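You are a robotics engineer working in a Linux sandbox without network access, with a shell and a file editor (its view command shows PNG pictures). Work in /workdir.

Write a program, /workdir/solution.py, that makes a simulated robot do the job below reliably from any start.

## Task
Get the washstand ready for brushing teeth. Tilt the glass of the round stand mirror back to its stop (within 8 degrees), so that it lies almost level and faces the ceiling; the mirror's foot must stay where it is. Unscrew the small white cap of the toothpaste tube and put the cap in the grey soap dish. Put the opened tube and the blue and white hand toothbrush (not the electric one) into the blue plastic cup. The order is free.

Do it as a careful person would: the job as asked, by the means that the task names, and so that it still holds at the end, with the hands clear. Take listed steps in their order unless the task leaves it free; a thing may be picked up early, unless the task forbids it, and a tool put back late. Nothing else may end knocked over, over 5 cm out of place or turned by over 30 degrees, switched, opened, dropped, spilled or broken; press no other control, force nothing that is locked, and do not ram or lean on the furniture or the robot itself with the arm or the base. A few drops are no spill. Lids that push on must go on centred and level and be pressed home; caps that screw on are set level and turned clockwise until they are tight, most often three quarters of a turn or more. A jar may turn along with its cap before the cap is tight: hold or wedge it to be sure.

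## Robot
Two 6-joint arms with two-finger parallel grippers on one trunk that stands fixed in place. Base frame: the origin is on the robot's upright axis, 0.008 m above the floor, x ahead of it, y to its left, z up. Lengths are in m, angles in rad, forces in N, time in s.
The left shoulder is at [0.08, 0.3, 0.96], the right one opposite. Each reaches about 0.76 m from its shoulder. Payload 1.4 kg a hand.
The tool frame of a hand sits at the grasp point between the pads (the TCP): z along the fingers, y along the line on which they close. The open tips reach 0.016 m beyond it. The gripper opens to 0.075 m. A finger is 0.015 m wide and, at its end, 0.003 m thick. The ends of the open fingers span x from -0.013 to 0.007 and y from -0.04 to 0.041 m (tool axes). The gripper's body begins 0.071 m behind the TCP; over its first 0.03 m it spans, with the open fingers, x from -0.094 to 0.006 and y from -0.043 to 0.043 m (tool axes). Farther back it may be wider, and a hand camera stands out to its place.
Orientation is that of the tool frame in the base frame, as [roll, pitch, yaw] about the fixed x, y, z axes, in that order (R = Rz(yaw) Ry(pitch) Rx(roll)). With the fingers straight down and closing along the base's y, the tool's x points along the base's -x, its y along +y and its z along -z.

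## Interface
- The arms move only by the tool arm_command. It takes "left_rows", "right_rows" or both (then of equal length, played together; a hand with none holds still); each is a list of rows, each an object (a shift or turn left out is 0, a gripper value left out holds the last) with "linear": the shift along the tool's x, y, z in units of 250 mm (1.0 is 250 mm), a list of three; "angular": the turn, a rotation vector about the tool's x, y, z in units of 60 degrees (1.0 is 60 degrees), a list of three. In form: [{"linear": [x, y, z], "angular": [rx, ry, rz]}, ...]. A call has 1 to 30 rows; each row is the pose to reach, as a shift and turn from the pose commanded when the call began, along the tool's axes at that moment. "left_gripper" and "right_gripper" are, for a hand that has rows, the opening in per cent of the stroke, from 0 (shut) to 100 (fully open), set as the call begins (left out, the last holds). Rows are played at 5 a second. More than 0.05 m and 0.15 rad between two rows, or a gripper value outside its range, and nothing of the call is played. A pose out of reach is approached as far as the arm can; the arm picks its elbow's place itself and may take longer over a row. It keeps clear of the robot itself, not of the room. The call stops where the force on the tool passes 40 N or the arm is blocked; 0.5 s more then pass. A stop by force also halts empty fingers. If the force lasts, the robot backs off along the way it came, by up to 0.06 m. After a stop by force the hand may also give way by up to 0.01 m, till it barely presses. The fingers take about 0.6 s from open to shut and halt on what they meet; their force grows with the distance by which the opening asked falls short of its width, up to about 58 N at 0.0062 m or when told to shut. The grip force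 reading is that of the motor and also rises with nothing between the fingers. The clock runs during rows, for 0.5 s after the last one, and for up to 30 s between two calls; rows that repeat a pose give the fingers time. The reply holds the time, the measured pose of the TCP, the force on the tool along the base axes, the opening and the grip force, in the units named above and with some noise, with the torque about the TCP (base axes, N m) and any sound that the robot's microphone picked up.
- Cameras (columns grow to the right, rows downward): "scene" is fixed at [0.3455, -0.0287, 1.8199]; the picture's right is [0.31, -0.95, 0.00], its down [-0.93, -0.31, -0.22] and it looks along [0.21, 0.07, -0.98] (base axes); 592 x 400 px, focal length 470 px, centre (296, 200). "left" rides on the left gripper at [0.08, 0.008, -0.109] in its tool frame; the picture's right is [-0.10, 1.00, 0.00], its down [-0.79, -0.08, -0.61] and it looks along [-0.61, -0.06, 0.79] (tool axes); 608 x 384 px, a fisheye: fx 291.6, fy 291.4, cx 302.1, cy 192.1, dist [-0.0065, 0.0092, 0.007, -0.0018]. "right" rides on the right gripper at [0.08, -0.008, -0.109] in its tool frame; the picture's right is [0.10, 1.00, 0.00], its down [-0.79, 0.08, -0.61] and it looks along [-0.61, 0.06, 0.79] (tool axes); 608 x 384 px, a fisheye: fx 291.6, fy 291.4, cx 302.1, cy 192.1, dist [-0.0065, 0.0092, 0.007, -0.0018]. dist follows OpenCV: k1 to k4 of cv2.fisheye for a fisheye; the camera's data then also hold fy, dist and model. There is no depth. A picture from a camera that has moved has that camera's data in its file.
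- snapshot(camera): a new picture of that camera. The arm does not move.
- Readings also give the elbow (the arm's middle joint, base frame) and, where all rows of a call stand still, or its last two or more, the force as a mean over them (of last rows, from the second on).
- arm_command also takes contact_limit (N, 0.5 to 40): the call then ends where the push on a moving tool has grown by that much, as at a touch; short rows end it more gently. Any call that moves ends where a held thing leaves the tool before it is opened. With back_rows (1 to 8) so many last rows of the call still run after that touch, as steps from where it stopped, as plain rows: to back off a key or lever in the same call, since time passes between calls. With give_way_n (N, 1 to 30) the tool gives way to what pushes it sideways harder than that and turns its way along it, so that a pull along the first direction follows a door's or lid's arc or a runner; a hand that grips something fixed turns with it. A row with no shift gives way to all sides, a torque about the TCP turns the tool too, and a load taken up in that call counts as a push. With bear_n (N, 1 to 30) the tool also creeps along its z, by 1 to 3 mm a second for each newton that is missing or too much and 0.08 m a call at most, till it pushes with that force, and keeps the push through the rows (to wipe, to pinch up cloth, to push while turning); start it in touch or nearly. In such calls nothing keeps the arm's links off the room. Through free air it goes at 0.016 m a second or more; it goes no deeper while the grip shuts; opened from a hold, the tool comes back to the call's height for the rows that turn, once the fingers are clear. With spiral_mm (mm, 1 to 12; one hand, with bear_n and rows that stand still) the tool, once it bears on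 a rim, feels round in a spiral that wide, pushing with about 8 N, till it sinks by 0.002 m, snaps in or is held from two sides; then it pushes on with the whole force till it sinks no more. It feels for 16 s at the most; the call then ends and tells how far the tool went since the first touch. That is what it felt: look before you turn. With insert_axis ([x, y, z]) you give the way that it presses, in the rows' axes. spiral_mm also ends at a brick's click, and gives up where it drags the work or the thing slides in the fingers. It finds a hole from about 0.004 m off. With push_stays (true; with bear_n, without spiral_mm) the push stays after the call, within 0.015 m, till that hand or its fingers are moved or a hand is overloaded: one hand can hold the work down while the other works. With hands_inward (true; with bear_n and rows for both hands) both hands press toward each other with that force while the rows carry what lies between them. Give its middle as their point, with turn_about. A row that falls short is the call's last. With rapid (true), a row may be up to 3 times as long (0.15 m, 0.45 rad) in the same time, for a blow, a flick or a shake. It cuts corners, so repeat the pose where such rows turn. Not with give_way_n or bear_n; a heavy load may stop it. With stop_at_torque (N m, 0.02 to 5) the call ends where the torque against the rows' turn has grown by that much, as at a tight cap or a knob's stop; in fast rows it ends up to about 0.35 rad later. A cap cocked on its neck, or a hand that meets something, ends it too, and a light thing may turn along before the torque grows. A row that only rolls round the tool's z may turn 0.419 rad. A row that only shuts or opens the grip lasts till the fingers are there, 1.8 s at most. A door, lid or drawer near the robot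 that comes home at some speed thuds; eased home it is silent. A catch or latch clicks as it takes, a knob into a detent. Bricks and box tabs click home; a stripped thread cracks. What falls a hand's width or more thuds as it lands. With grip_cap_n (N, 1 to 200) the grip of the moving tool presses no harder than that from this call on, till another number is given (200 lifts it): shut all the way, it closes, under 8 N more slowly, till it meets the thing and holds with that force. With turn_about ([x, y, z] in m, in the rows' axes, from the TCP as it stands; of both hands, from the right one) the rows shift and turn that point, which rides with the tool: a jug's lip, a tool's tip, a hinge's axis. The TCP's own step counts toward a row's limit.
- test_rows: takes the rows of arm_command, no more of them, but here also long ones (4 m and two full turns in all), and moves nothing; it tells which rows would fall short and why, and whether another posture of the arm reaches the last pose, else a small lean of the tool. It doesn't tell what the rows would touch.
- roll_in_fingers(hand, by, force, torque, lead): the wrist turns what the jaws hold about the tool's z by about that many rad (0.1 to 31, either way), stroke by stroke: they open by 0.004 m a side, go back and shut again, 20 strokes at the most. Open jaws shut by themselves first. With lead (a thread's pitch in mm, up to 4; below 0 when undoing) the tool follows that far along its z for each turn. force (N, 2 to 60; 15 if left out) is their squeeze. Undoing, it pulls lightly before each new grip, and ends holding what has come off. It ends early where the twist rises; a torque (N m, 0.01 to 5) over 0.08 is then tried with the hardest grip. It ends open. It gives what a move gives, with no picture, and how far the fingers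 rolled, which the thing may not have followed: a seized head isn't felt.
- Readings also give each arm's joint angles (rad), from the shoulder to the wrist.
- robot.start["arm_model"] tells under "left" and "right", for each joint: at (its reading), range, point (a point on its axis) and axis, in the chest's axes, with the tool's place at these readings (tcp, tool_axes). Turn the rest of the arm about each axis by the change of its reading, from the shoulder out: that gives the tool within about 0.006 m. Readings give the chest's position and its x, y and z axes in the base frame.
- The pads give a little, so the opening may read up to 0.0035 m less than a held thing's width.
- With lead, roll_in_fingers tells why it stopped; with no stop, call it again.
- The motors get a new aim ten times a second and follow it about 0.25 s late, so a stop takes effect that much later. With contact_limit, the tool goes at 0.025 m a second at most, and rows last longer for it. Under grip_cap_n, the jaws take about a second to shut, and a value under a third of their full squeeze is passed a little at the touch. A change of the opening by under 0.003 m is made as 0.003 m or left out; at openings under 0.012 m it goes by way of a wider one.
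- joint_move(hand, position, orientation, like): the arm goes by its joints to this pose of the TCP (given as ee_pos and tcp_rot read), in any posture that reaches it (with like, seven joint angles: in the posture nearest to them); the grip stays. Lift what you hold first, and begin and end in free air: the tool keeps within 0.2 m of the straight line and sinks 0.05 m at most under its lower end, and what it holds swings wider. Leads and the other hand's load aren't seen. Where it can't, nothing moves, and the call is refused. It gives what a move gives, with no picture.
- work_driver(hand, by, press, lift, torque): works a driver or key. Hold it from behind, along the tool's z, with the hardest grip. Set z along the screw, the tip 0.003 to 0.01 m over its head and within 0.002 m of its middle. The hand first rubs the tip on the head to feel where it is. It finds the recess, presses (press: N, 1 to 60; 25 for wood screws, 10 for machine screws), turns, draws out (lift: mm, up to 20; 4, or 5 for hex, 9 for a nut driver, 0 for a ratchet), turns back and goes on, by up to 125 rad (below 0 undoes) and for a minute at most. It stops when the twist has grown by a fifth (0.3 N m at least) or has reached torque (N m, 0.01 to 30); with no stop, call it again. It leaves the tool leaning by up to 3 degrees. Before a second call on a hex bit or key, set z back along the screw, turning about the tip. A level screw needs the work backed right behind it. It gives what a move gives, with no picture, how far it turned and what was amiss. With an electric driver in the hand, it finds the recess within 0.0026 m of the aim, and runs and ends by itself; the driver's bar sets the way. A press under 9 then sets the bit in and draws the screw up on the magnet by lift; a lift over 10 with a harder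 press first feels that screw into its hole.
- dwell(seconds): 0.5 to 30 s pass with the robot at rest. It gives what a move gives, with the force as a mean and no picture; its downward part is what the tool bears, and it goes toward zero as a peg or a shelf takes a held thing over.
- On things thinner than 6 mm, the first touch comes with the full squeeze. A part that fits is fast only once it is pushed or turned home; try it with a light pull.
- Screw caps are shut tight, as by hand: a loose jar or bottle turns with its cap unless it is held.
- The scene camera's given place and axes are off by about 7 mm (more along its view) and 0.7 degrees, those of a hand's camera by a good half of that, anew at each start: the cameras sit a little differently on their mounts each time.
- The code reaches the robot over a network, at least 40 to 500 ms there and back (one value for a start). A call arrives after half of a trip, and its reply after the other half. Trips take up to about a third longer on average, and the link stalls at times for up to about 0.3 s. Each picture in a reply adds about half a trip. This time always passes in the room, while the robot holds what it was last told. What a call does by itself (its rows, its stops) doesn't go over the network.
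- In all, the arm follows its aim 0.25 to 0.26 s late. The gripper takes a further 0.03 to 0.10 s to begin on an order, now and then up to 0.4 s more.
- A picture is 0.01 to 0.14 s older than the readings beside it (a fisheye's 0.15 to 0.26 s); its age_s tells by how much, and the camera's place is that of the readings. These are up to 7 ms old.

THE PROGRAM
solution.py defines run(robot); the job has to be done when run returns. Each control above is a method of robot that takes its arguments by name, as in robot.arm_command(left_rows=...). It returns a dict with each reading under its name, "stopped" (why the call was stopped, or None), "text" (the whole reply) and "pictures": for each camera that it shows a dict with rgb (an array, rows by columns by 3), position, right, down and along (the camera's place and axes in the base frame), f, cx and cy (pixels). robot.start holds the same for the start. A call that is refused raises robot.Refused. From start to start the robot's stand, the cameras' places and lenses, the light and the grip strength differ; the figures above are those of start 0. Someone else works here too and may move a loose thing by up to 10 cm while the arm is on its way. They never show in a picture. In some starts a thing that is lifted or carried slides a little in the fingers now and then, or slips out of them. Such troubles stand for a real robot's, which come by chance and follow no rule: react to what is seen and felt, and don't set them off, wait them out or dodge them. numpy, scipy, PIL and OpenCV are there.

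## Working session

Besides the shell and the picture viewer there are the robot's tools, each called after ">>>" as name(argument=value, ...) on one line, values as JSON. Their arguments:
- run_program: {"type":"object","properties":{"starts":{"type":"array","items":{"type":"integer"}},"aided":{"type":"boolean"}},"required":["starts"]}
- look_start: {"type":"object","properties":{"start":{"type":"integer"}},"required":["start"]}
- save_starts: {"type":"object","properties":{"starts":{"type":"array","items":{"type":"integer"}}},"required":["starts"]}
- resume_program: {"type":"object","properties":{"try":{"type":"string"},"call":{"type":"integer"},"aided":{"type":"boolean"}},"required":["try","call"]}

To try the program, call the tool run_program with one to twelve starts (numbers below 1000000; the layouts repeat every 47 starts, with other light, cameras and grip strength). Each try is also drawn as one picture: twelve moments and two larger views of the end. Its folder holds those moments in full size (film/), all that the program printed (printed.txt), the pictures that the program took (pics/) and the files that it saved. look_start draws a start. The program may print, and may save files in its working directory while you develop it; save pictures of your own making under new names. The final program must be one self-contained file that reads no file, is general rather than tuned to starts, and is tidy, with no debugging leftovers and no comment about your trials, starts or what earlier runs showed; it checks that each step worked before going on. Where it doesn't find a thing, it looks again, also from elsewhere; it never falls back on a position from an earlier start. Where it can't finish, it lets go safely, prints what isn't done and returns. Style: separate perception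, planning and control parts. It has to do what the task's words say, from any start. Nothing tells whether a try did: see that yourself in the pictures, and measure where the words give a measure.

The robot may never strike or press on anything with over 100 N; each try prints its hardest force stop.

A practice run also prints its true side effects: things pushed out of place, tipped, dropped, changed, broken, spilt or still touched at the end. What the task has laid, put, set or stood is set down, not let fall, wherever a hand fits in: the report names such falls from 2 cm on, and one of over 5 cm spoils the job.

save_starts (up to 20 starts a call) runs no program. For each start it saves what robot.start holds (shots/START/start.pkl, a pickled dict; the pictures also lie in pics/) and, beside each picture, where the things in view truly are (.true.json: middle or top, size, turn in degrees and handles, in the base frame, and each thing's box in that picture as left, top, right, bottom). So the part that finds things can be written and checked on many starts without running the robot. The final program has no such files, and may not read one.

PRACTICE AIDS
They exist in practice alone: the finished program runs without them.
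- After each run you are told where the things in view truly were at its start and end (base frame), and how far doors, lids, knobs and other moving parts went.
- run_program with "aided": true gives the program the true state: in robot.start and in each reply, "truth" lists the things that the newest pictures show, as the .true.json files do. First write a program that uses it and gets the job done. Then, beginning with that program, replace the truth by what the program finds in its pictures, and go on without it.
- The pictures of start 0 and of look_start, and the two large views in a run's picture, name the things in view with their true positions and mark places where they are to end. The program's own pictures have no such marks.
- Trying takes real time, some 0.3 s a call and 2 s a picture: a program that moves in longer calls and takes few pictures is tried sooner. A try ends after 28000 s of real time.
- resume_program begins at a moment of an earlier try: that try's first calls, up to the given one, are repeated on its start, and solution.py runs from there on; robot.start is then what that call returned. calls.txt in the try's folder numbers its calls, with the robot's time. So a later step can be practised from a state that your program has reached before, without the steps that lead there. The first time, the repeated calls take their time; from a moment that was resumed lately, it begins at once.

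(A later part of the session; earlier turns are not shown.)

```bash
cd /workdir && cat src/50_planning.py
```

```text
# ======================================================================================
# Planning: grips, poses and paths that the arms can reach without touching anything
# ======================================================================================

REST = {hand: aimed([1, 0, -0.8], EY, [0.38, 0.42 * SIDE[hand], 1.12]) for hand in HANDS}
RAISED = {hand: aimed([0.3, 0, -1], EY, [0.38, 0.3 * SIDE[hand], 0.98]) for hand in HANDS}
SURVEY_ANGLES = np.array([[-0.3, 0.5, 1.2, 1.2, 0.7, 0.8], [0.3, 0.0, 1.9, 0.3, 1.1, 1.6], [0.0, 0.1, 1.8, 0.5, 0.8, 0.9],
                          [-0.3, 0.5, 1.1, 1.2, 1.1, 1.4], [0.4, 0.4, 1.0, 1.2, 1.7, 0.8], [0.6, 0.2, 1.5, 1.0, 2.2, 0.8],
                          [0.5, 0.1, 1.3, 1.2, 1.8, 0.3], [0.3, 0.4, 1.3, 0.7, 1.2, -1.6]])
SURVEY = {"right": arm_chain("right", SURVEY_ANGLES)[0],
          "left": arm_chain("left", SURVEY_ANGLES[::-1] * [-1, 1, 1, 1, -1, -1] + [0, 0, 0, 0, np.pi, 0])[0]}
APPROACH, RELEASE, HOVER = 0.05, 0.016, 0.002
CAP_HOLD = shift([-0.003, 0, TIP_REACH + 0.002]) @ turn(EY, np.pi / 2)
IMPOSSIBLE = 100


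def backed_off(tool, distance=APPROACH):
    return tool @ shift(-distance * EZ)


def lifted(tool, height=APPROACH):
    return shift(np.multiply.outer(height, EZ)) @ tool


def lowest(balls):
    return (balls[..., 2] - balls[..., 3]).min(-1)


def straight_path(start, goal):
    part = np.linspace(0, 1, 200)
    change = difference(goal, start)
    return make_pose(turn(change[3:], part)[:, :3, :3] @ start[:3, :3], place(start) + part[:, None] * change[:3])


def joint_path(hand, start, goal, bulges=np.zeros(12), count=400):
    """Tool poses on a line in joint space that bulges out in its first and its second half."""
    part = np.linspace(0, 1, count)[:, None]
    first, last = arm_angles(hand, start)[0], arm_angles(hand, goal)[0]
    early, late = bulges[..., None, :6], bulges[..., None, 6:]
    return arm_chain(hand, first + part * (last - first) + 4 * part * (1 - part) * (early + part * (late - early)))[0]


def side_grip(along, tilt, roll, camera_side, depth):
    """A tool pose in the frame of a long thing, with the fingers closing across it.

    The hand's camera is toward the thing's far end where camera_side is above 0, else toward
    its origin. A tilt above 0 leans the hand toward its camera's side. The thing's axis passes
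    the pads `depth` beyond the TCP.
    """
    along, depth = np.asarray(along)[..., None], np.asarray(depth)[..., None]
    upright = aimed(-EZ, np.where(np.asarray(camera_side)[..., None] > 0, -EY, EY))
    return shift(along * EX) @ turn(EX, roll) @ upright @ turn(EY, -tilt) @ shift(-PAD_MIDDLE * EX - depth * EZ)


def flat_grip(along, tilt, edge, camera_side):
    """A side grip on the tube's two flat faces, from one of its edges."""
    return side_grip(along, tilt, np.where(edge > 0, np.pi / 2, -np.pi / 2), camera_side, 0)


def upright_grip(along, tilt, quarter):
    """A side grip, from one of four sides, with which the tube can be stood on its crimp."""
    return side_grip(along, tilt, np.round(quarter) * np.pi / 2, -1, 0.003)


def centred(hold):
    """A long thing's pose in the tool's frame once the closing fingers have centred and aligned it."""
    along = -place(hold) @ axis(hold, 0)
    pinched = apply(hold, along * EX)[0]
    return nudge(np.r_[-pinched * EY, np.cross(axis(hold, 0), unit(axis(hold, 0) * (EX + EZ)))], pinched) @ hold


def cap_grip(roll):
    """A tool pose in the tube's frame that holds the cap from its top."""
    return shift(CAP_SEAT * EX) @ turn(EX, roll) @ inverse(CAP_HOLD)


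def rating(*margins):
    """One score for several margins, each scaled so that 0 is the least and 1 is ample."""
    margins = np.array(np.broadcast_arrays(*margins))
    return (np.sqrt(np.clip(margins, 0, 1)) + 10 * np.minimum(margins, 0)).sum(0) - IMPOSSIBLE * (margins < 0).any(0)


def best_plan(score, ranges, what, count=2000):
    low, high = np.transpose(ranges)
    for seed in range(3):
        choice, value = maximise(score, low, high, count, seed=seed)
        if value > -IMPOSSIBLE / 2:
            return choice
    raise StepFailed(f"no way was found {what}")


class Planner:
    """Plans for the arms as they stand and the washstand as it was last seen; moves nothing."""

    def __init__(self, calibration, arms, washstand):
        self.calibration, self.arms, self.washstand = calibration, arms, washstand

    def reach(self, hand, *tools):
        """The margin to the arm's full stretch and its joints' limits, both as read and in truth."""
        margins = []
        for tool in tools:
            for q, slack in (arm_angles(hand, tool), self.calibration.angles(hand, tool)):
                margins += [(slack - 0.012) / 0.03, np.minimum(q - JOINT_LOW, JOINT_HIGH - q).min(-1) / 0.2]
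        return np.min(margins, 0)

    def _with_load(self, hand, tool):
        arm = self.arms[hand]
        balls = arm_balls(hand, tool, arm.width)
        if arm.load is None:
            return balls
        return np.concatenate([balls, moved_balls(tool @ arm.hold, SHAPES[arm.load])], -2)

    def _other_arm(self, hand):
        return self._with_load(OTHER[hand], self.arms[OTHER[hand]].tool)

    def _room_for(self, hand, balls):
        return np.minimum(self.washstand.clearance(balls), gap(balls, self._other_arm(hand)))

    def route(self, hand, goal):
        """A free path to the goal; a load stays low and above the counter."""
        arm = self.arms[hand]
        count = 30
        at_ends = self._room_for(hand, self._with_load(hand, np.array([arm.goal, goal])))
        steps = np.arange(count)
        needed = np.minimum(0.012, np.minimum(at_ends[0] + 0.001 * steps, at_ends[1] + 0.001 * steps[::-1]) - 0.003)
        wanted = np.minimum(0.04, np.minimum(at_ends[0] + 0.006 * steps, at_ends[1] + 0.006 * steps[::-1]))

        def score(bulges):
            tools = joint_path(hand, arm.goal, goal, bulges, count)
            room = (self._room_for(hand, self._with_load(hand, tools)) - needed) / (wanted - needed)
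            reach = self.reach(hand, tools)
            value = 3 * rating(room.min(1), 10 * (reach.min(1) - np.minimum(0, reach[:, [0, -1]].min(1))) + 1)
            if arm.load:
                load = apply(tools @ arm.hold, MIDDLES[arm.load])[..., 0, :]
                value += 10 * np.minimum(look_up(self.washstand.edge_distances, load), 0.08).mean(1)
                value -= 4 * (load[..., 2].max(1) - load[:, [0, -1], 2].max(1))
            return value - 0.5 * np.linalg.norm(bulges, axis=1)

        low, high = np.full(12, -0.6), np.full(12, 0.6)
        for size in (0.3, 1, 2):
            bulges, value = maximise(score, size * low, size * high, count=200, start=np.zeros(12))
            if value > -IMPOSSIBLE / 2:
                return joint_path(hand, arm.goal, goal, bulges)
        raise StepFailed(f"no free path was found for the {hand} hand")

    def lookout(self, hand, points, other_tools=(), shunned=None):
        """A tool pose from which the hand's camera has the points in plain view.

        It leaves the other hand room for other_tools and, if a place is to be shunned, looks from elsewhere.
        """
        other, target = OTHER[hand], points.mean(0)
        other_arm = np.vstack([arm_balls(other, tool, self.arms[other].width) for tool in other_tools or [self.arms[other].tool]])
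        taken = np.vstack([self._with_load(other, tool) for tool in [*other_tools, self.arms[other].tool]])
        watched = [name for name in self.washstand.poses if np.linalg.norm((self.washstand.middle(name) - target)[:2]) < 0.03]
        screens = np.vstack([other_arm[other_arm[:, 3] > 0.008], self.washstand.screens(watched)])

        def cameras(azimuth, elevation, distance, roll, pan):
            sight = -np.cos(elevation)[:, None] * heading(azimuth) - np.sin(elevation)[:, None] * EZ
            return aimed(sight, EZ, target - distance[:, None] * sight) @ turn(EZ, roll) @ turn(EY, pan) @ turn(EX, -18 * DEG)

        def score(trials):
            camera = cameras(*trials.T)
            tool = camera @ inverse(self.calibration.mount(hand))
            reach = self.reach(hand, tool)
            room, sight = np.full((2, len(trials)), -0.1)
            hopeful = np.argsort(-reach)[:200]
            balls = self._with_load(hand, tool[hopeful])
            room[hopeful] = np.minimum(self.washstand.clearance(balls), gap(balls, taken)) - 0.03
            sight[hopeful] = np.minimum(sight_gap(place(camera[hopeful])[:, None], points, screens), 0.015).mean(1)
            value = rating(reach, room / 0.03) + 100 * sight - 8 * trials[:, 2] - trials[:, 4]**2 - (trials[:, 1] - 0.8)**2
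            return value if shunned is None else value + 12 * np.minimum(np.linalg.norm(place(camera) - shunned, axis=1), 0.15)

        ranges = [(np.pi / 2, 1.5 * np.pi), (20 * DEG, 80 * DEG), (0.27, 0.6), (-2, 2), (-0.4, 0.4)]
        choice = best_plan(score, ranges, f"for the {hand} hand's camera to look", count=4000)
        return cameras(*choice[:, None])[0] @ inverse(self.calibration.mount(hand))

    def pick(self, hand, name, grips, width):
        """The tool pose that takes a lying thing, with the fingertips just above what it lies on.

        grips holds the ranges of along, tilt and camera_side, as side_grip takes them.
        """
        pose = self.washstand.poses[name]
        upright = np.arctan2(-pose[2, 1], pose[2, 2])
        ground = self.washstand.counter + DISH_FLOOR * self.washstand.over_dish(apply(pose, np.mean(grips[0]) * EX)[0])

        def tools(along, tilt, camera_side, roll, askew):
            level = pose @ shift(np.multiply.outer(along, EX)) @ turn(EX, upright) @ turn(EZ, askew)
            tool = level @ side_grip(0, tilt, roll, camera_side, 0.004)
            tips = np.minimum(lowest(finger_balls(tool, 0.01)), lowest(finger_balls(tool, width)) + 0.002)
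            return lifted(tool, np.maximum(ground - tips, 0))

        def score(trials):
            _, tilt, _, roll, askew = trials.T
            tool = tools(*trials.T)
            way = np.array([tool, lifted(tool)])
            value = rating(self.reach(hand, *way), self._room_for(hand, limb_balls(hand, way)).min(0) / 0.02,
                           self.washstand.clearance(finger_balls(tool, width), ("counter", name)) / 0.01 + 0.3)
            return value - 25 * roll**2 - 0.5 * tilt**2 - (0 if name == "cap" else 12 * askew**2)

        ranges = grips + [(-20 * DEG, 20 * DEG), (-np.pi, np.pi) if name == "cap" else (-0.25, 0.25)]
        return tools(*best_plan(score, ranges, f"for the {hand} hand to pick up the {name}"))

    def aside(self, hand, spot):
        """A pose near the present one in which a loaded hand leaves the spot to the other hand."""
        arm = self.arms[hand]
        column = np.c_[spot + np.outer(np.linspace(0, 0.2, 5), EZ - 0.5 * EX), np.zeros(5)]

        def tools(trials):
            return shift(place(arm.goal) + trials[:, :3]) @ turn(EZ, trials[:, 3]) @ shift(-place(arm.goal)) @ arm.goal

        def score(trials):
            tool = tools(trials)
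            balls = self._with_load(hand, tool)
            inside = look_up(self.washstand.edge_distances, apply(tool @ arm.hold, MIDDLES[arm.load])[:, 0])
            value = rating(self.reach(hand, tool), (self._room_for(hand, balls) - 0.01) / 0.02, inside / 0.08)
            return value + 20 * np.minimum(gap(balls, column), 0.11) - np.linalg.norm(trials * [3, 3, 9, 0.4], axis=1)

        ranges = [(-0.1, 0.1), (-0.3, 0.3), (-0.03, 0.08), (-1, 1)]
        return tools(best_plan(score, ranges, f"for the {hand} hand to make room")[None])[0]

    def meeting(self, holder, grip, ranges, width, twist=0.0):
        """Where to hold a load so that the other hand can take it by grip(*choice), and that grip.

        With a twist, the load points upward and the other hand can turn that far about its axis.
        """
        taker, arm = OTHER[holder], self.arms[holder]
        middle = MIDDLES[arm.load]
        now = arm.goal @ arm.hold

        def poses(x, y, height, yaw, pitch, roll):
            spot = np.stack([x, y, self.washstand.counter + height], -1)
            return shift(spot) @ turn(EZ, yaw) @ turn(EY, pitch) @ turn(EX, roll) @ shift(-middle)

        def score(trials):
            pose = poses(*trials.T[:6])
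            holding = pose @ inverse(arm.hold)
            taking = [pose @ turn(EX, angle) @ grip(*trials.T[6:]) for angle in np.linspace(0, twist, 4 if twist else 1)]
            holding, taking = np.array([holding, backed_off(holding)]), np.array(taking + [backed_off(taking[0]), backed_off(taking[-1])])
            margins = np.full((6, len(trials)), -5.0)
            margins[0], margins[1] = self.reach(holder, *holding), self.reach(taker, *taking)
            hopeful = np.argsort(-np.minimum(margins[:2], 0).sum(0))[:400]
            first = arm_balls(holder, holding[:, hopeful], arm.width + 0.02)
            second = arm_balls(taker, taking[:, hopeful], width)
            margins[2, hopeful] = (np.minimum(gap(first[0], second).min(0), gap(first[1], second[0])) - 0.005) / 0.015
            margins[3, hopeful] = (self.washstand.clearance(first).min(0) - 0.015) / 0.025
            margins[4, hopeful] = (self.washstand.clearance(second).min(0) - 0.015) / 0.025
            margins[3] = np.minimum(margins[3], (self.washstand.clearance(moved_balls(pose, SHAPES[arm.load][[0, -1]])) - 0.02) / 0.02)
            margins[5] = look_up(self.washstand.edge_distances, apply(pose, middle)[:, 0]) / 0.1
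            return rating(*margins) - 4 * trials[:, 2]

        where = [(0.4, 0.65), (-0.15, 0.15), (0.05, 0.25), (-np.pi, np.pi), (-1.2, -0.3 if twist else 1.2), (-np.pi, np.pi)]
        choice = best_plan(score, where + ranges, f"to bring the {arm.load} to the {taker} hand", count=30000)
        return poses(*choice[:6]) @ inverse(arm.hold), grip(*choice[6:])

    def mirror_stroke(self, press):
        """Tool poses that push the glass to its stop with the fingertips and then `press` farther."""
        pivot = self.washstand.poses["mirror"] @ shift(MIRROR_PIVOT * EZ)
        tilts = np.r_[np.full(30, self.washstand.mirror_tilt), np.linspace(self.washstand.mirror_tilt, MIRROR_STOP, 80),
                      np.full(10, MIRROR_STOP)]
        off_glass = MIRROR_HALF_THICKNESS + np.r_[np.linspace(0.04, 0, 30), np.zeros(80), np.linspace(0, -press, 10)]

        def tools(lean, yaw, radius, rows):
            tips = pivot @ turn(EY, tilts[rows, None]) @ shift(-off_glass[rows, None, None] * EX + radius[:, None] * EZ)
            attitude = pivot @ turn(EZ, yaw) @ turn(EY, -lean) @ aimed(-EZ, EY)
            return make_pose(attitude[:, :3, :3], place(tips)) @ shift([-0.005, 0, -TIP_REACH])

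        def score(trials):
            lean, yaw, radius = trials.T
            value = rating(self.reach("left", *tools(lean, yaw, radius, [0, 30, 70, -1])))
            return value - (lean - 45 * DEG)**2 - yaw**2 + 20 * radius

        choice = best_plan(score, [(35 * DEG, 55 * DEG), (-0.5, 0.5), (0.035, 0.05)], "to reach the mirror")
        return tools(*choice[:, None], slice(None))[:, 0]

    def _set_down(self, hand, centre, spread, merit, what):
        """The tool pose that rests the load near the centre and level with it; merit rates the load's pose."""
        arm = self.arms[hand]
        middle = apply(arm.hold, MIDDLES[arm.load])[0]
        touching = np.vstack([moved_balls(arm.hold, SHAPES[arm.load]), finger_balls(np.eye(4), arm.width + RELEASE)])

        def tools(x, y, yaw, lean, roll):
            tool = shift(centre + np.stack([x, y, 0 * x], -1)) @ turn(EZ, yaw) @ turn(EY, -lean) @ aimed(-EZ, EY)
            tool = tool @ turn(EZ, roll) @ shift(-middle)
            return lifted(tool, centre[2] - lowest(moved_balls(tool, touching)))

        def score(trials):
            tool = tools(*trials.T)
            way = np.array([tool, lifted(tool)])
            room = np.minimum(self._room_for(hand, limb_balls(hand, way)).min(0),
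                              self.washstand.clearance(moved_balls(tool, touching), ["counter"]))
            value = rating(self.reach(hand, *way), (room - 0.003) / 0.015) + merit(tool @ arm.hold)
            return value - trials[:, 3]**2 - 100 * (apply(tool, middle)[:, 0, 2] - centre[2])

        ranges = [(-spread, spread)] * 2 + [(-2, 2), (0, 55 * DEG), (-2.2, 2.2)]
        return tools(*best_plan(score, ranges, what, count=3000)[:, None])[0]

    def lay_in_dish(self, hand):
        dish = self.washstand.poses["dish"]

        def merit(cap):
            return rating((-dish_outline_distance(place(inverse(dish) @ cap)[:, :2]) - 0.018) / 0.025)

        return self._set_down(hand, place(dish) + (DISH_FLOOR + HOVER) * EZ, 0.045, merit, "to reach the dish")

    def lay_on_counter(self, hand):
        """Prefers a bare spot ahead of the robot and the far end to the right, which suits the right hand."""
        centre, shape = np.array([0.55, 0, self.washstand.counter + HOVER]), SHAPES[self.arms[hand].load]

        def merit(load):
            free = look_up(self.washstand.free_distances, apply(load, shape[:, :3])).min(1)
            return 2 * rating((free - 0.015) / 0.03) - 1.5 * load[:, 1, 0] - 8 * np.linalg.norm(place(load) - centre, axis=1)

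        return self._set_down(hand, centre, 0.25, merit, "to lay the load down")

    def cup_tilts(self, hand, along):
        """The range of tilts of a side grip with which the hand can best stand a thing in the cup."""
        tilts, cup = np.linspace(-0.8, 0.1, 19), place(self.washstand.poses["cup"])
        tools = standing(cup + CUP_FLOOR * EZ, EZ, ROUND)[:, None] @ side_grip(along, tilts, 0, -1, 0.005)
        margins = self.reach(hand, tools, lifted(tools, CUP_HEIGHT + 0.02), backed_off(tools)).max(0)
        good = tilts[margins >= min(margins.max() - 0.3, 0.8)]
        return good.min(), good.max()

    def stand_in_cup(self, hand):
        """The poses that the load is to have above the cup and in it, relative to the cup's place."""
        arm, cup = self.arms[hand], shift(place(self.washstand.poses["cup"]))
        shape = SHAPES[arm.load]

        def loads(foot_x, foot_y, rim_x, rim_y, yaw):
            foot = np.stack([foot_x, foot_y, 0 * yaw], -1)
            load = standing(foot, np.stack([rim_x, rim_y, 0 * yaw + CUP_HEIGHT], -1) - foot, yaw)
            load = lifted(load, CUP_FLOOR + 2 * HOVER - lowest(moved_balls(load, shape)))
            return np.array([load @ shift(out * EX) for out in np.linspace(CUP_HEIGHT + 0.02, 0, 5)])

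        def score(trials):
            poses = cup @ loads(*trials.T)
            above, within = poses[[0, -1]] @ inverse(arm.hold)
            way, balls = np.array([above, within, backed_off(within)]), moved_balls(poses, shape)
            from_wall = self.washstand.clearance(balls, set(self.washstand.poses) - {"cup"} | {"counter"}).min(0)
            from_others = self.washstand.clearance(balls, ("counter", "cup")).min(0)
            room = self._room_for(hand, arm_balls(hand, way, arm.width + RELEASE)).min(0)
            value = rating(self.reach(hand, *way), (from_wall - 0.001) / 0.005, (from_others + 0.002) / 0.012, (room - 0.002) / 0.012)
            return value + 20 * np.hypot(trials[:, 2], trials[:, 3]) - 20 * np.hypot(trials[:, 0], trials[:, 1])

        ranges = [(-0.02, 0.02)] * 2 + [(-0.028, 0.028)] * 2 + [(-np.pi, np.pi)]
        return loads(*best_plan(score, ranges, f"to stand the {arm.load} in the cup", count=4000))[[0, -1]]
```

```bash
cd /workdir && cat src/30_finding.py
```

```text
# ======================================================================================
# Perception: finds the things by fitting their outlines to the pictures
# ======================================================================================

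RED, BLUE, DARK, PLAIN, FACE = range(5)
FAINT_EDGE = np.array([0.15, 0.1, 0.12, 0.08], np.float32)
ROUND = (np.arange(36) + 0.5) * 10 * DEG
LENGTHWISE = aimed(EX, EZ)
GLOW = 0.001  # by how much the bright counter makes a dark thing look smaller
CAMERA_DOUBTS = {"scene": 0.001, "left": 0.002, "right": 0.002}

# Short pieces of edge: their middles, the directions across them and off the paint, the paint and their lengths.
Outline = collections.namedtuple("Outline", "points across paint length")
# A pose; how much of the outline was found there, from 0 to 1, of its most telling paint and of all of it;
# and the pose as the first view's camera has it, which includes the present error of that camera's arm.
Fit = collections.namedtuple("Fit", "pose quality overall as_seen")
NO_FIT = Fit(None, 0.0, 0.0, None)


class Surface:
    """A painted mesh made of closed rings, which follow each other like the turns of a right-handed screw."""

    def __init__(self, points, paint):
        self.points, self.paint = points, np.broadcast_to(paint, points.shape[:2])
        self.tangents = np.roll(points, -1, 1) - np.roll(points, 1, 1), np.gradient(points, axis=0)
        self.normals = unit(np.cross(*map(unit, self.tangents)))

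    def outline(self, eye):
        """The edges that the eye sees, where the surface turns away and where its paint changes."""
        sight = unit(eye - self.points)
        facing = (sight * self.normals).sum(-1)
        for way, tangents in enumerate(self.tangents):
            points, normals, paint, next_facing = (np.roll(values, -1, way) for values in
                                                   (self.points, self.normals, self.paint, facing))
            linked = np.arange(len(points))[:, None] < len(points) - 1 + way
            across = np.cross(tangents, sight) / 2
            length = np.linalg.norm(across, axis=-1)
            at = linked & (facing * next_facing < 0)
            part = (facing[at] / (facing - next_facing)[at])[:, None]
            yield Outline(self.points[at] + part * (points - self.points)[at],
                          unit(self.normals[at] + part * (normals - self.normals)[at]),
                          np.minimum(paint[at], PLAIN), length[at])
            at = linked & (paint != self.paint) & (facing > 0.15)
            outward = (across * (points - self.points)).sum(-1) * (paint - self.paint)
            yield Outline((points + self.points)[at] / 2, unit(across[at]) * np.sign(outward[at, None]),
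                          np.minimum(paint, self.paint)[at], length[at])


def rings(profile, squareness=2.0):
    """Mesh points round the z axis, from rows of a height and one or two half sizes. A doubled row is a sharp edge."""
    profile = np.asarray(profile, float)
    ring = heading(ROUND) / np.linalg.norm(heading(ROUND), squareness, axis=1, keepdims=True) + EZ
    return ring * profile[:, None, [1, -1, 0]]


def cylinder(radius, low, high):
    return rings([(low, radius / 2), (low, radius), *((z, radius) for z in np.linspace(low, high, 4)),
                  (high, radius), (high, radius / 2)])


def tube_surface(capped):
    along = TUBE_SHOULDER - 0.001 - 0.004 * np.arange(36)[::-1]
    top = CAP_SEAT + CAP_LENGTH
    cap = [(z, CAP_RADIUS) for z in (CAP_SEAT, top - 0.011, top - 0.006, top - 0.0004, top - 0.0004)]
    cap += [(top, CAP_RADIUS - 0.0004), (top, CAP_RADIUS - 0.0004), (top, CAP_RADIUS / 2)]
    nozzle = [(CAP_SEAT, 0.005), (TUBE_LENGTH, 0.004)]
    profile = np.vstack([np.c_[along, np.transpose(tube_section(along))], np.array(cap if capped else nozzle)[:, [0, 1, 1]]])
    label = (np.abs(profile[:, :1] - 0.093) < 0.04) & (np.abs(ROUND - 115 * DEG) > 55 * DEG)
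    badge = (np.abs(profile[:, :1] - 0.027) < 0.014) & (np.abs(ROUND - 90 * DEG) < 40 * DEG)
    paint = np.select([label, badge, profile[:, :1] < top], [RED, BLUE, PLAIN], FACE)
    return Surface(apply(LENGTHWISE, rings(profile)), paint)


def brush_surface():
    along = 0.0035 + 0.00385 * np.r_[0:25, 25:42:2]
    width = np.interp(along, [0, 0.02, 0.045, 0.092, 0.15], [0.004, 0.0068, 0.0076, 0.0055, 0.003])
    grip = np.abs(along[:, None] - 0.0593) < 0.0346
    return Surface(apply(LENGTHWISE, rings(np.c_[along, width, 0.68 * width])[:, 1::3]), np.where(grip, BLUE, PLAIN))


def vessel_surface(foot, rim, height, paint, squareness=2.0):
    wall = np.linspace([0, *foot], [height, *rim], 2 + int(height / 0.01))
    return Surface(rings([wall[0] * [1, 0.5, 0.5], wall[0], *wall, wall[-1], wall[-1] * [1, 0.5, 0.5]], squareness), paint)


def yoke_surface():
    wire = apply(shift((MIRROR_RADIUS + 0.008) * EY), 0.003 * heading(ROUND[::3]))
    return Surface(apply(shift(MIRROR_PIVOT * EZ) @ turn(EX, np.linspace(np.pi, 2 * np.pi, 17)), wire), DARK)


SURFACES = {
    "tube": [tube_surface(capped=True)],
    "open tube": [tube_surface(capped=False)],
    "cap": [Surface(apply(LENGTHWISE, cylinder(CAP_RADIUS, 0, CAP_LENGTH)), PLAIN)],
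    "brush": [brush_surface()],
    "cup": [vessel_surface([CUP_FOOT_RADIUS - GLOW] * 2, [CUP_RIM_RADIUS - GLOW] * 2, CUP_HEIGHT - GLOW, BLUE)],
    "dish": [vessel_surface(DISH_HALF - 0.0055, DISH_HALF - 0.0025, DISH_HEIGHT, DARK, squareness=5.5)],
    "mirror": [Surface(cylinder(MIRROR_FOOT_RADIUS, 0, 0.0035), DARK), yoke_surface()],
    "glass": [Surface(apply(LENGTHWISE, cylinder(MIRROR_RADIUS, -MIRROR_HALF_THICKNESS, MIRROR_HALF_THICKNESS)), PLAIN)],
}


def visible_outline(surfaces, pose, view, counts):
    eye = apply(inverse(pose), place(view.pose))[0]
    local = Outline(*map(np.concatenate, zip(*(part for surface in surfaces for part in surface.outline(eye)))))
    outline = local._replace(points=apply(pose, local.points), across=local.across @ pose[:3, :3].T)
    seen = view.sees(outline.points) & counts(place(view.pose), outline.points)
    return Outline(*(values[seen] for values in outline))


def hues(tint):
    """How red, how blue and how dark a tint is."""
    red, green, blue = np.moveaxis(tint, -1, 0)
    return np.array([np.maximum(red - green - np.abs(blue - green), 0), np.maximum(blue - green - 0.05, 0), -tint.mean(-1)])


def edge_strengths(view, outline, offsets):
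    """How clearly, from 0 to 1, the picture shows each piece's kind of edge at each offset across it."""
    points, across, paint = outline.points[:, None], outline.across[:, None], outline.paint[:, None]
    sight = points - place(view.pose)
    pixel = np.linalg.norm(sight, axis=-1, keepdims=True) / view.focal[0]
    half = np.maximum(1.1 * pixel, max(0.0006, 1.5 * (offsets[1] - offsets[0])))
    lines = points + offsets[:, None] * across + np.multiply.outer([-1, 0, 1], half * np.cross(unit(sight), across))
    inner, outer = (sample(view.tint, view.project(lines + side * half * across)).mean(0) for side in (-1, 1))
    contrasts = [*(hues(inner) - hues(outer)), np.sqrt(((inner - outer)**2).mean(-1))]
    contrast = cv2.GaussianBlur(np.maximum(np.choose(paint, contrasts), 0), (7, 1), 1.0)
    return cv2.GaussianBlur(contrast / (cv2.dilate(contrast, np.ones((1, 15))) + FAINT_EDGE[paint]), (7, 1), 1.2)


def climb(profiles, follow, centre, starts):
    """The likeliest amounts that are reached from any of the starts, and the profiles' values there.

    Each amount is normally distributed; profile k is read follow[k] @ (amounts - centre) from its middle.
    """
    def read(table, trials):
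        at = (trials - centre) @ follow.T + table.shape[1] // 2
        return sample(table, np.stack(np.broadcast_arrays(at, np.arange(len(table))), -1))

    slopes = np.gradient(profiles, axis=1)
    bends = np.maximum(-np.diff(profiles, 2, axis=1).min(1), 0)
    give = inverse(0.6 * follow.T @ (bends[:, None] * follow) + np.eye(len(centre)))
    for kept in (60, 12, 1):
        pace = 0
        for _ in range(12):
            pace = 0.7 * pace + (read(slopes, starts) @ follow - starts) @ give
            starts = starts + pace
        starts = starts[np.argsort(0.5 * (starts**2).sum(1) - read(profiles, starts).sum(1))[:kept]]
    return starts[0], read(profiles, starts)[0]


def fit_outline(surfaces, views, pose, pivot, freedom, counts):
    """Moves a thing from the pose to where its outline best matches the pictures.

    Each row of freedom is a likely motion about the pivot, as nudge takes it. Each camera may
    still be a little off its place. counts(eye, points) tells which points of the outline to use.
    """
    motions = {}
    for i, (camera, doubt) in enumerate(CAMERA_DOUBTS.items()):
        motions[camera] = np.vstack([freedom, doubt * np.eye(9, 3, -3 * i) @ np.eye(3, 6)])
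    rng, amounts = np.random.default_rng(0), np.zeros(len(freedom) + 9)
    for spread, step, count in ((1.4, 0.0012, 300), (0.6, 0.0006, 150), (0.25, 0.0003, 60)):
        outlines = {view: visible_outline(surfaces, nudge(amounts @ motions[view.camera], pivot) @ pose, view, counts)
                    for view in views}
        outlines = {view: outline for view, outline in outlines.items() if len(outline.points)}
        if not outlines:
            return NO_FIT
        whole = Outline(*map(np.concatenate, zip(*outlines.values())))
        follow = np.vstack([np.c_[outline.across, np.cross(outline.points - pivot, outline.across)] @ motions[view.camera].T
                            for view, outline in outlines.items()])
        strengths = np.vstack([edge_strengths(view, outline, step * np.arange(-35, 36)) for view, outline in outlines.items()])
        worth = np.where(whole.paint == PLAIN, 350, 550)
        starts = amounts + spread * np.linspace(0, 1, count)[:, None]**0.3 * rng.normal(size=(count, len(amounts)))
        amounts, values = climb((strengths * (worth * whole.length)[:, None]).astype(np.float32), follow / step, amounts, starts)
    matched, telling = values / worth, whole.paint == min(surface.paint.min() for surface in surfaces)
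    return Fit(pose=nudge(amounts[:len(freedom)] @ freedom, pivot) @ pose,
               quality=matched[telling].sum() / max(0.1, whole.length[telling].sum()),
               overall=matched.sum() / max(0.1, whole.length.sum()),
               as_seen=nudge(amounts @ motions[views[0].camera], pivot) @ pose)


def paint_map(view, paint):
    """How much, from 0 to 1, each pixel looks like that paint."""
    red, green, blue = np.moveaxis(view.tint, -1, 0)
    if paint == RED:
        return np.clip((red - green - 2 * np.abs(blue - green) - 0.03) / 0.25, 0, 1)
    if paint == BLUE:
        return np.clip((blue - green - 0.2) / 0.2, 0, 1)
    return np.clip((-green - 0.2) / 0.3, 0, 1) * np.clip((0.4 - np.ptp(view.tint, axis=-1)) / 0.2, 0, 1)


def fine_detail(image):
    """How much sharp detail, from 0 to 1, there is round each pixel."""
    return np.tanh(blur(np.abs(image - blur(image, 2.0)).mean(-1), 1.0) / 0.06)


def likely_patches(views, images, height, size, region):
    """Poses in a region of the map where a patch of that length and width stands out most in the views' images."""
    points = map_points(height)
    seen = np.array([view.sees(points) for view in views], np.float32)
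    level = (seen * [sample(image, view.project(points)) for view, image in zip(views, images)]).sum(0) / (seen.sum(0) + 0.3)
    half = int((max(size) * 0.65 + 0.012) / MAP_STEP)
    offsets = MAP_STEP * np.moveaxis(np.mgrid[-half:half + 1, -half:half + 1], 0, -1)
    yaws = np.arange(0, np.pi, np.pi if size[0] == size[1] else 10 * DEG)
    responses = []
    for yaw in yaws:
        outside = (np.abs(offsets @ turn(EZ, yaw)[:2, :2]) - np.divide(size, 2)).max(-1)
        patch, halo = outside <= 0, (outside > 0.003) & (outside < 0.018)
        responses.append(cv2.filter2D(level, -1, patch / patch.sum() - halo / halo.sum()))
    best, best_yaw = region * np.max(responses, 0), yaws[np.argmax(responses, 0)]
    poses = []
    while len(poses) < 4 and best.max() > 0.04:
        cell = np.unravel_index(best.argmax(), best.shape)
        poses.append(shift(points[cell]) @ turn(EZ, best_yaw[cell]))
        best[np.linalg.norm(points - points[cell], axis=-1) < max(size)] = 0
    return poses


# The patch of paint that gives a resting thing away: its size, its height above the counter, the poses
# that the thing may have in the patch's frame, and the least quality of a fit that is to be believed.
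Patch = collections.namedtuple("Patch", "paint size height poses least_quality")
FALLEN_HEIGHTS = (0, DISH_HEIGHT / 2, DISH_HEIGHT, CUP_HEIGHT / 2, CUP_HEIGHT)
ENDS = (np.eye(4), turn(EZ, np.pi))
PATCHES = {
    "tube": Patch(RED, (0.08, 0.012), 0.0065,
                  [end @ turn(EY, -3.7 * DEG) @ turn(EX, roll) @ shift(-0.093 * EX) for end in ENDS for roll in (0, np.pi)], 0.2),
    "brush": Patch(BLUE, (0.07, 0.012), 0.005, [end @ shift(-0.059 * EX) for end in ENDS], 0.42),
    "cup": Patch(BLUE, (0.07, 0.07), 0.055, [shift(-0.055 * EZ)], 0.42),
    "dish": Patch(DARK, (0.118, 0.084), 0.015, [shift(-0.015 * EZ)], 0.36),
    "mirror": Patch(DARK, (0.098, 0.098), 0.0, [turn(EZ, yaw) for yaw in (-0.3, 0, 0.3)], 0.3),
}


def freedom_at_rest(sideways, yaw, upward=0.0002, tip=0.0):
    return np.diag([sideways, sideways, upward, tip, tip, yaw])


def freedom_in_fingers(tool, load):
    """A long thing between the pads may slide along them, swivel and roll."""
    x, y, z = tool[:3, :3].T
    shifts = np.array([0.005 * x, 0.0015 * y, 0.005 * z])
    turns = np.array([0.07 * y, 0.08 * axis(load, 0), 0.02 * np.cross(y, axis(load, 0))])
    return np.block([[shifts, 0 * shifts], [0 * turns, turns]])


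def nearest_views(views, point, count=5):
    """The views that show most detail round the point, in their given order."""
    around = point + 0.05 * heading(ROUND[::4])
    detail = [view.sees(around).mean() * view.focal[0] / np.linalg.norm(point - place(view.pose)) for view in views]
    return [views[i] for i in sorted(np.argsort(detail)[-count:])]


def best_fit(fits):
    return max(fits, key=lambda fit: fit.quality + fit.overall, default=NO_FIT)


def map_counter(scene, height):
    """The washstand as the scene picture shows it, still without its things."""
    bare = (scene.tint[..., 1] > -0.5) & (np.ptp(scene.tint, axis=-1) < 0.2)
    bare = sample(bare.astype(np.uint8), scene.project(map_points(height)), cv2.INTER_NEAREST)
    contours, _ = cv2.findContours(cv2.morphologyEx(bare, cv2.MORPH_OPEN, np.ones((15, 15))),
                                   cv2.RETR_EXTERNAL, cv2.CHAIN_APPROX_SIMPLE)
    if not contours:
        raise StepFailed("the counter was not found")
    top = cv2.fillConvexPoly(np.zeros_like(bare), cv2.convexHull(max(contours, key=cv2.contourArea)), 1)
    inside, outside, free = (MAP_STEP * cv2.distanceTransform(mask, cv2.DIST_L2, 5) for mask in (top, 1 - top, top & bare))
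    return Washstand(height, inside - outside, free)


class Finder:
    """Keeps the washstand and the hands' holds up to date from pictures; moves nothing.

    Each method gives a Fit, or None if it did not see what it looked for.
    """

    def __init__(self, washstand, arms, first_scene):
        self.washstand, self.arms, self.first_scene = washstand, arms, first_scene

    def _fit(self, name, views, pose, pivot, freedom, counts=None):
        surfaces = SURFACES["open tube" if name == "tube" and not self.washstand.capped else name]
        loads = [moved_balls(arm.tool @ arm.hold, SHAPES[arm.load]) for arm in self.arms.values() if arm.load not in (None, name)]
        screens = np.vstack([self.washstand.screens(["mirror" if name == "glass" else name]), *loads])
        return fit_outline(surfaces, nearest_views(views, pivot), pose, pivot, freedom,
                           counts or (lambda eye, points: sight_gap(eye, points, screens) > 0))

    def _region(self, name):
        """The part of the map in which a thing can be: near where it was, or else anywhere within reach."""
        if name in self.washstand.poses:
            return np.linalg.norm(MAP_XY - self.washstand.middle(name)[:2], axis=-1) < 0.17
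        return (self.washstand.edge_distances > 0) & (np.linalg.norm(MAP_XY, axis=-1) < 0.95)

    def _keep(self, name, fit, believed):
        if not believed:
            return None
        self.washstand.poses[name] = fit.pose
        return fit

    def on_counter(self, name, views):
        washstand, patch = self.washstand, PATCHES[name]
        images = [paint_map(view, patch.paint) for view in views]
        fallen = name in washstand.fallen
        starts = [spot @ pose for rise in (FALLEN_HEIGHTS if fallen else [0]) for spot in
                  likely_patches(views, images, washstand.counter + patch.height + rise, patch.size, self._region(name))
                  for pose in patch.poses]
        if name in washstand.poses:
            starts.append(washstand.poses[name])
        freedom = freedom_at_rest(0.008, 0.07, 0.008, 0.2) if fallen else freedom_at_rest(0.008, 0.07)
        for _ in range(2):
            fit = best_fit(self._fit(name, views, start, apply(start, MIDDLES[name])[0], freedom) for start in starts)
            if fit.quality < 0.6 * patch.least_quality:
                return None
            starts = [fit.pose]
        return self._keep(name, fit, fit.quality >= patch.least_quality)

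    def in_hand(self, hand, views):
        """Looks for a load near its known hold, and then for one that has slid or swivelled far."""
        arm = self.arms[hand]
        tool, load = arm.tool, arm.tool @ arm.hold
        freedom = freedom_in_fingers(tool, load)
        near = [nudge(3 * sign * freedom[i], place(tool)) @ load for i in (0, 2, 3) for sign in (-1, 1)]
        far = [nudge(np.r_[0, 0, 0, swivel * axis(tool, 1)], place(tool)) @ load @ shift(slide * EX)
               for swivel, slide in zip(*grid(np.linspace(-1.5, 1.5, 13), np.linspace(-0.06, 0.06, 7)))]
        fit = self._fit(arm.load, views, load, place(tool), freedom)
        fit = fit._replace(overall=fit.overall + 0.05)
        for starts in (near, far):
            fit = best_fit([fit] + [self._fit(arm.load, views, start, place(tool), freedom) for start in starts])
            if fit.quality + fit.overall > PATCHES[arm.load].least_quality + 0.55:
                break
        if fit.quality + fit.overall < PATCHES[arm.load].least_quality + 0.4:
            return None
        arm.hold = inverse(tool) @ fit.as_seen
        return fit

    def in_cup(self, name, views):
        """Looks for the part of a long thing that stands out of the cup and is not in line with the other one."""
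        washstand, other = self.washstand, "tube" if name == "brush" else "brush"
        neighbour = moved_balls(washstand.poses[other], SHAPES[other]) if washstand.cup_holds(other) else np.zeros((0, 4))

        def counts(eye, points):
            return (points[:, 2] > washstand.counter + CUP_HEIGHT) & (sight_gap(eye, 2 * points - eye, neighbour) > 0.003)

        floor = place(washstand.poses["cup"]) + CUP_FLOOR * EZ
        starts = [standing(floor - 0.012 * heading(way), 0.038 * heading(way) + CUP_HEIGHT * EZ, way + roll)
                  for way in ROUND[::4] for roll in (ROUND[::9] if name == "tube" else [0])]
        if washstand.cup_holds(name):
            starts.append(washstand.poses[name])
        freedom = freedom_at_rest(0.005, 0.25, 0.002, 0.08)
        fits = [self._fit(name, views, start, apply(start, CUP_HEIGHT * EX)[0], freedom, counts) for start in starts]
        fit = best_fit(fits if name == "tube" else [fit._replace(quality=fit.overall) for fit in fits])
        return self._keep(name, fit, fit.overall > 0.45 and fit.quality > 0.2)

    def _cap_spots(self, views):
        """Places where something small is bright in the dish, has come since the start, or has sharp edges."""
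        washstand = self.washstand
        scene = next(view for view in views if view.camera == "scene")
        height, size = washstand.counter + CAP_RADIUS, (0.02, 0.02)
        in_dish, region = washstand.over_dish(map_points(height)), self._region("cap")
        region &= washstand.clearance(np.dstack([map_points(height), 0 * region])[:, :, None], ("cap", "dish", "counter")) > 0.006
        patches = likely_patches([scene], [fine_detail(scene.tint - self.first_scene.tint)], height, size, region & ~in_dish)
        patches += likely_patches(views, [fine_detail(view.tint) for view in views], height, size, region & ~in_dish)
        for view in views:
            bright = np.clip(view.tint.min(-1) / 0.7 + 0.8, 0, 1)
            patches += likely_patches([view], [bright], height + DISH_FLOOR, size, region & in_dish)[:1]
        return [place(patch) for patch in patches]

    def loose_cap(self, views):
        """Looks for the cap in the dish and on the counter. Its pose is given as if it lay."""
        spots = self._cap_spots(views)
        attitudes = [turn(EY, np.pi / 2), *turn(EZ, np.arange(4) * np.pi / 4)]
        fit = best_fit(self._fit("cap", views, shift(spot) @ attitude @ shift(-MIDDLES["cap"]), spot,
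                                 freedom_at_rest(0.004, 0.25, 0.001, 0.1)) for spot in spots for attitude in attitudes)
        if fit.quality < 0.5:
            return None
        pose, as_seen = shift(apply(np.array([fit.pose, fit.as_seen]), MIDDLES["cap"])[:, 0] - MIDDLES["cap"])
        return self._keep("cap", fit._replace(pose=pose, as_seen=as_seen), True)

    def mirror_tilt(self, views):
        pivot = self.washstand.poses["mirror"] @ shift(MIRROR_PIVOT * EZ)
        freedom = np.vstack([freedom_at_rest(0.002, 0.02), np.r_[0, 0, 0, 5 * DEG * axis(pivot, 1)]])
        fit = best_fit(self._fit("glass", views, pivot @ turn(EY, tilt), place(pivot), freedom)
                       for tilt in np.linspace(0, MIRROR_STOP, 8))
        if fit.quality < 0.4:
            return None
        self.washstand.mirror_tilt = np.clip(difference(fit.pose, pivot)[3:] @ axis(pivot, 1), 0, MIRROR_STOP)
        return fit
```

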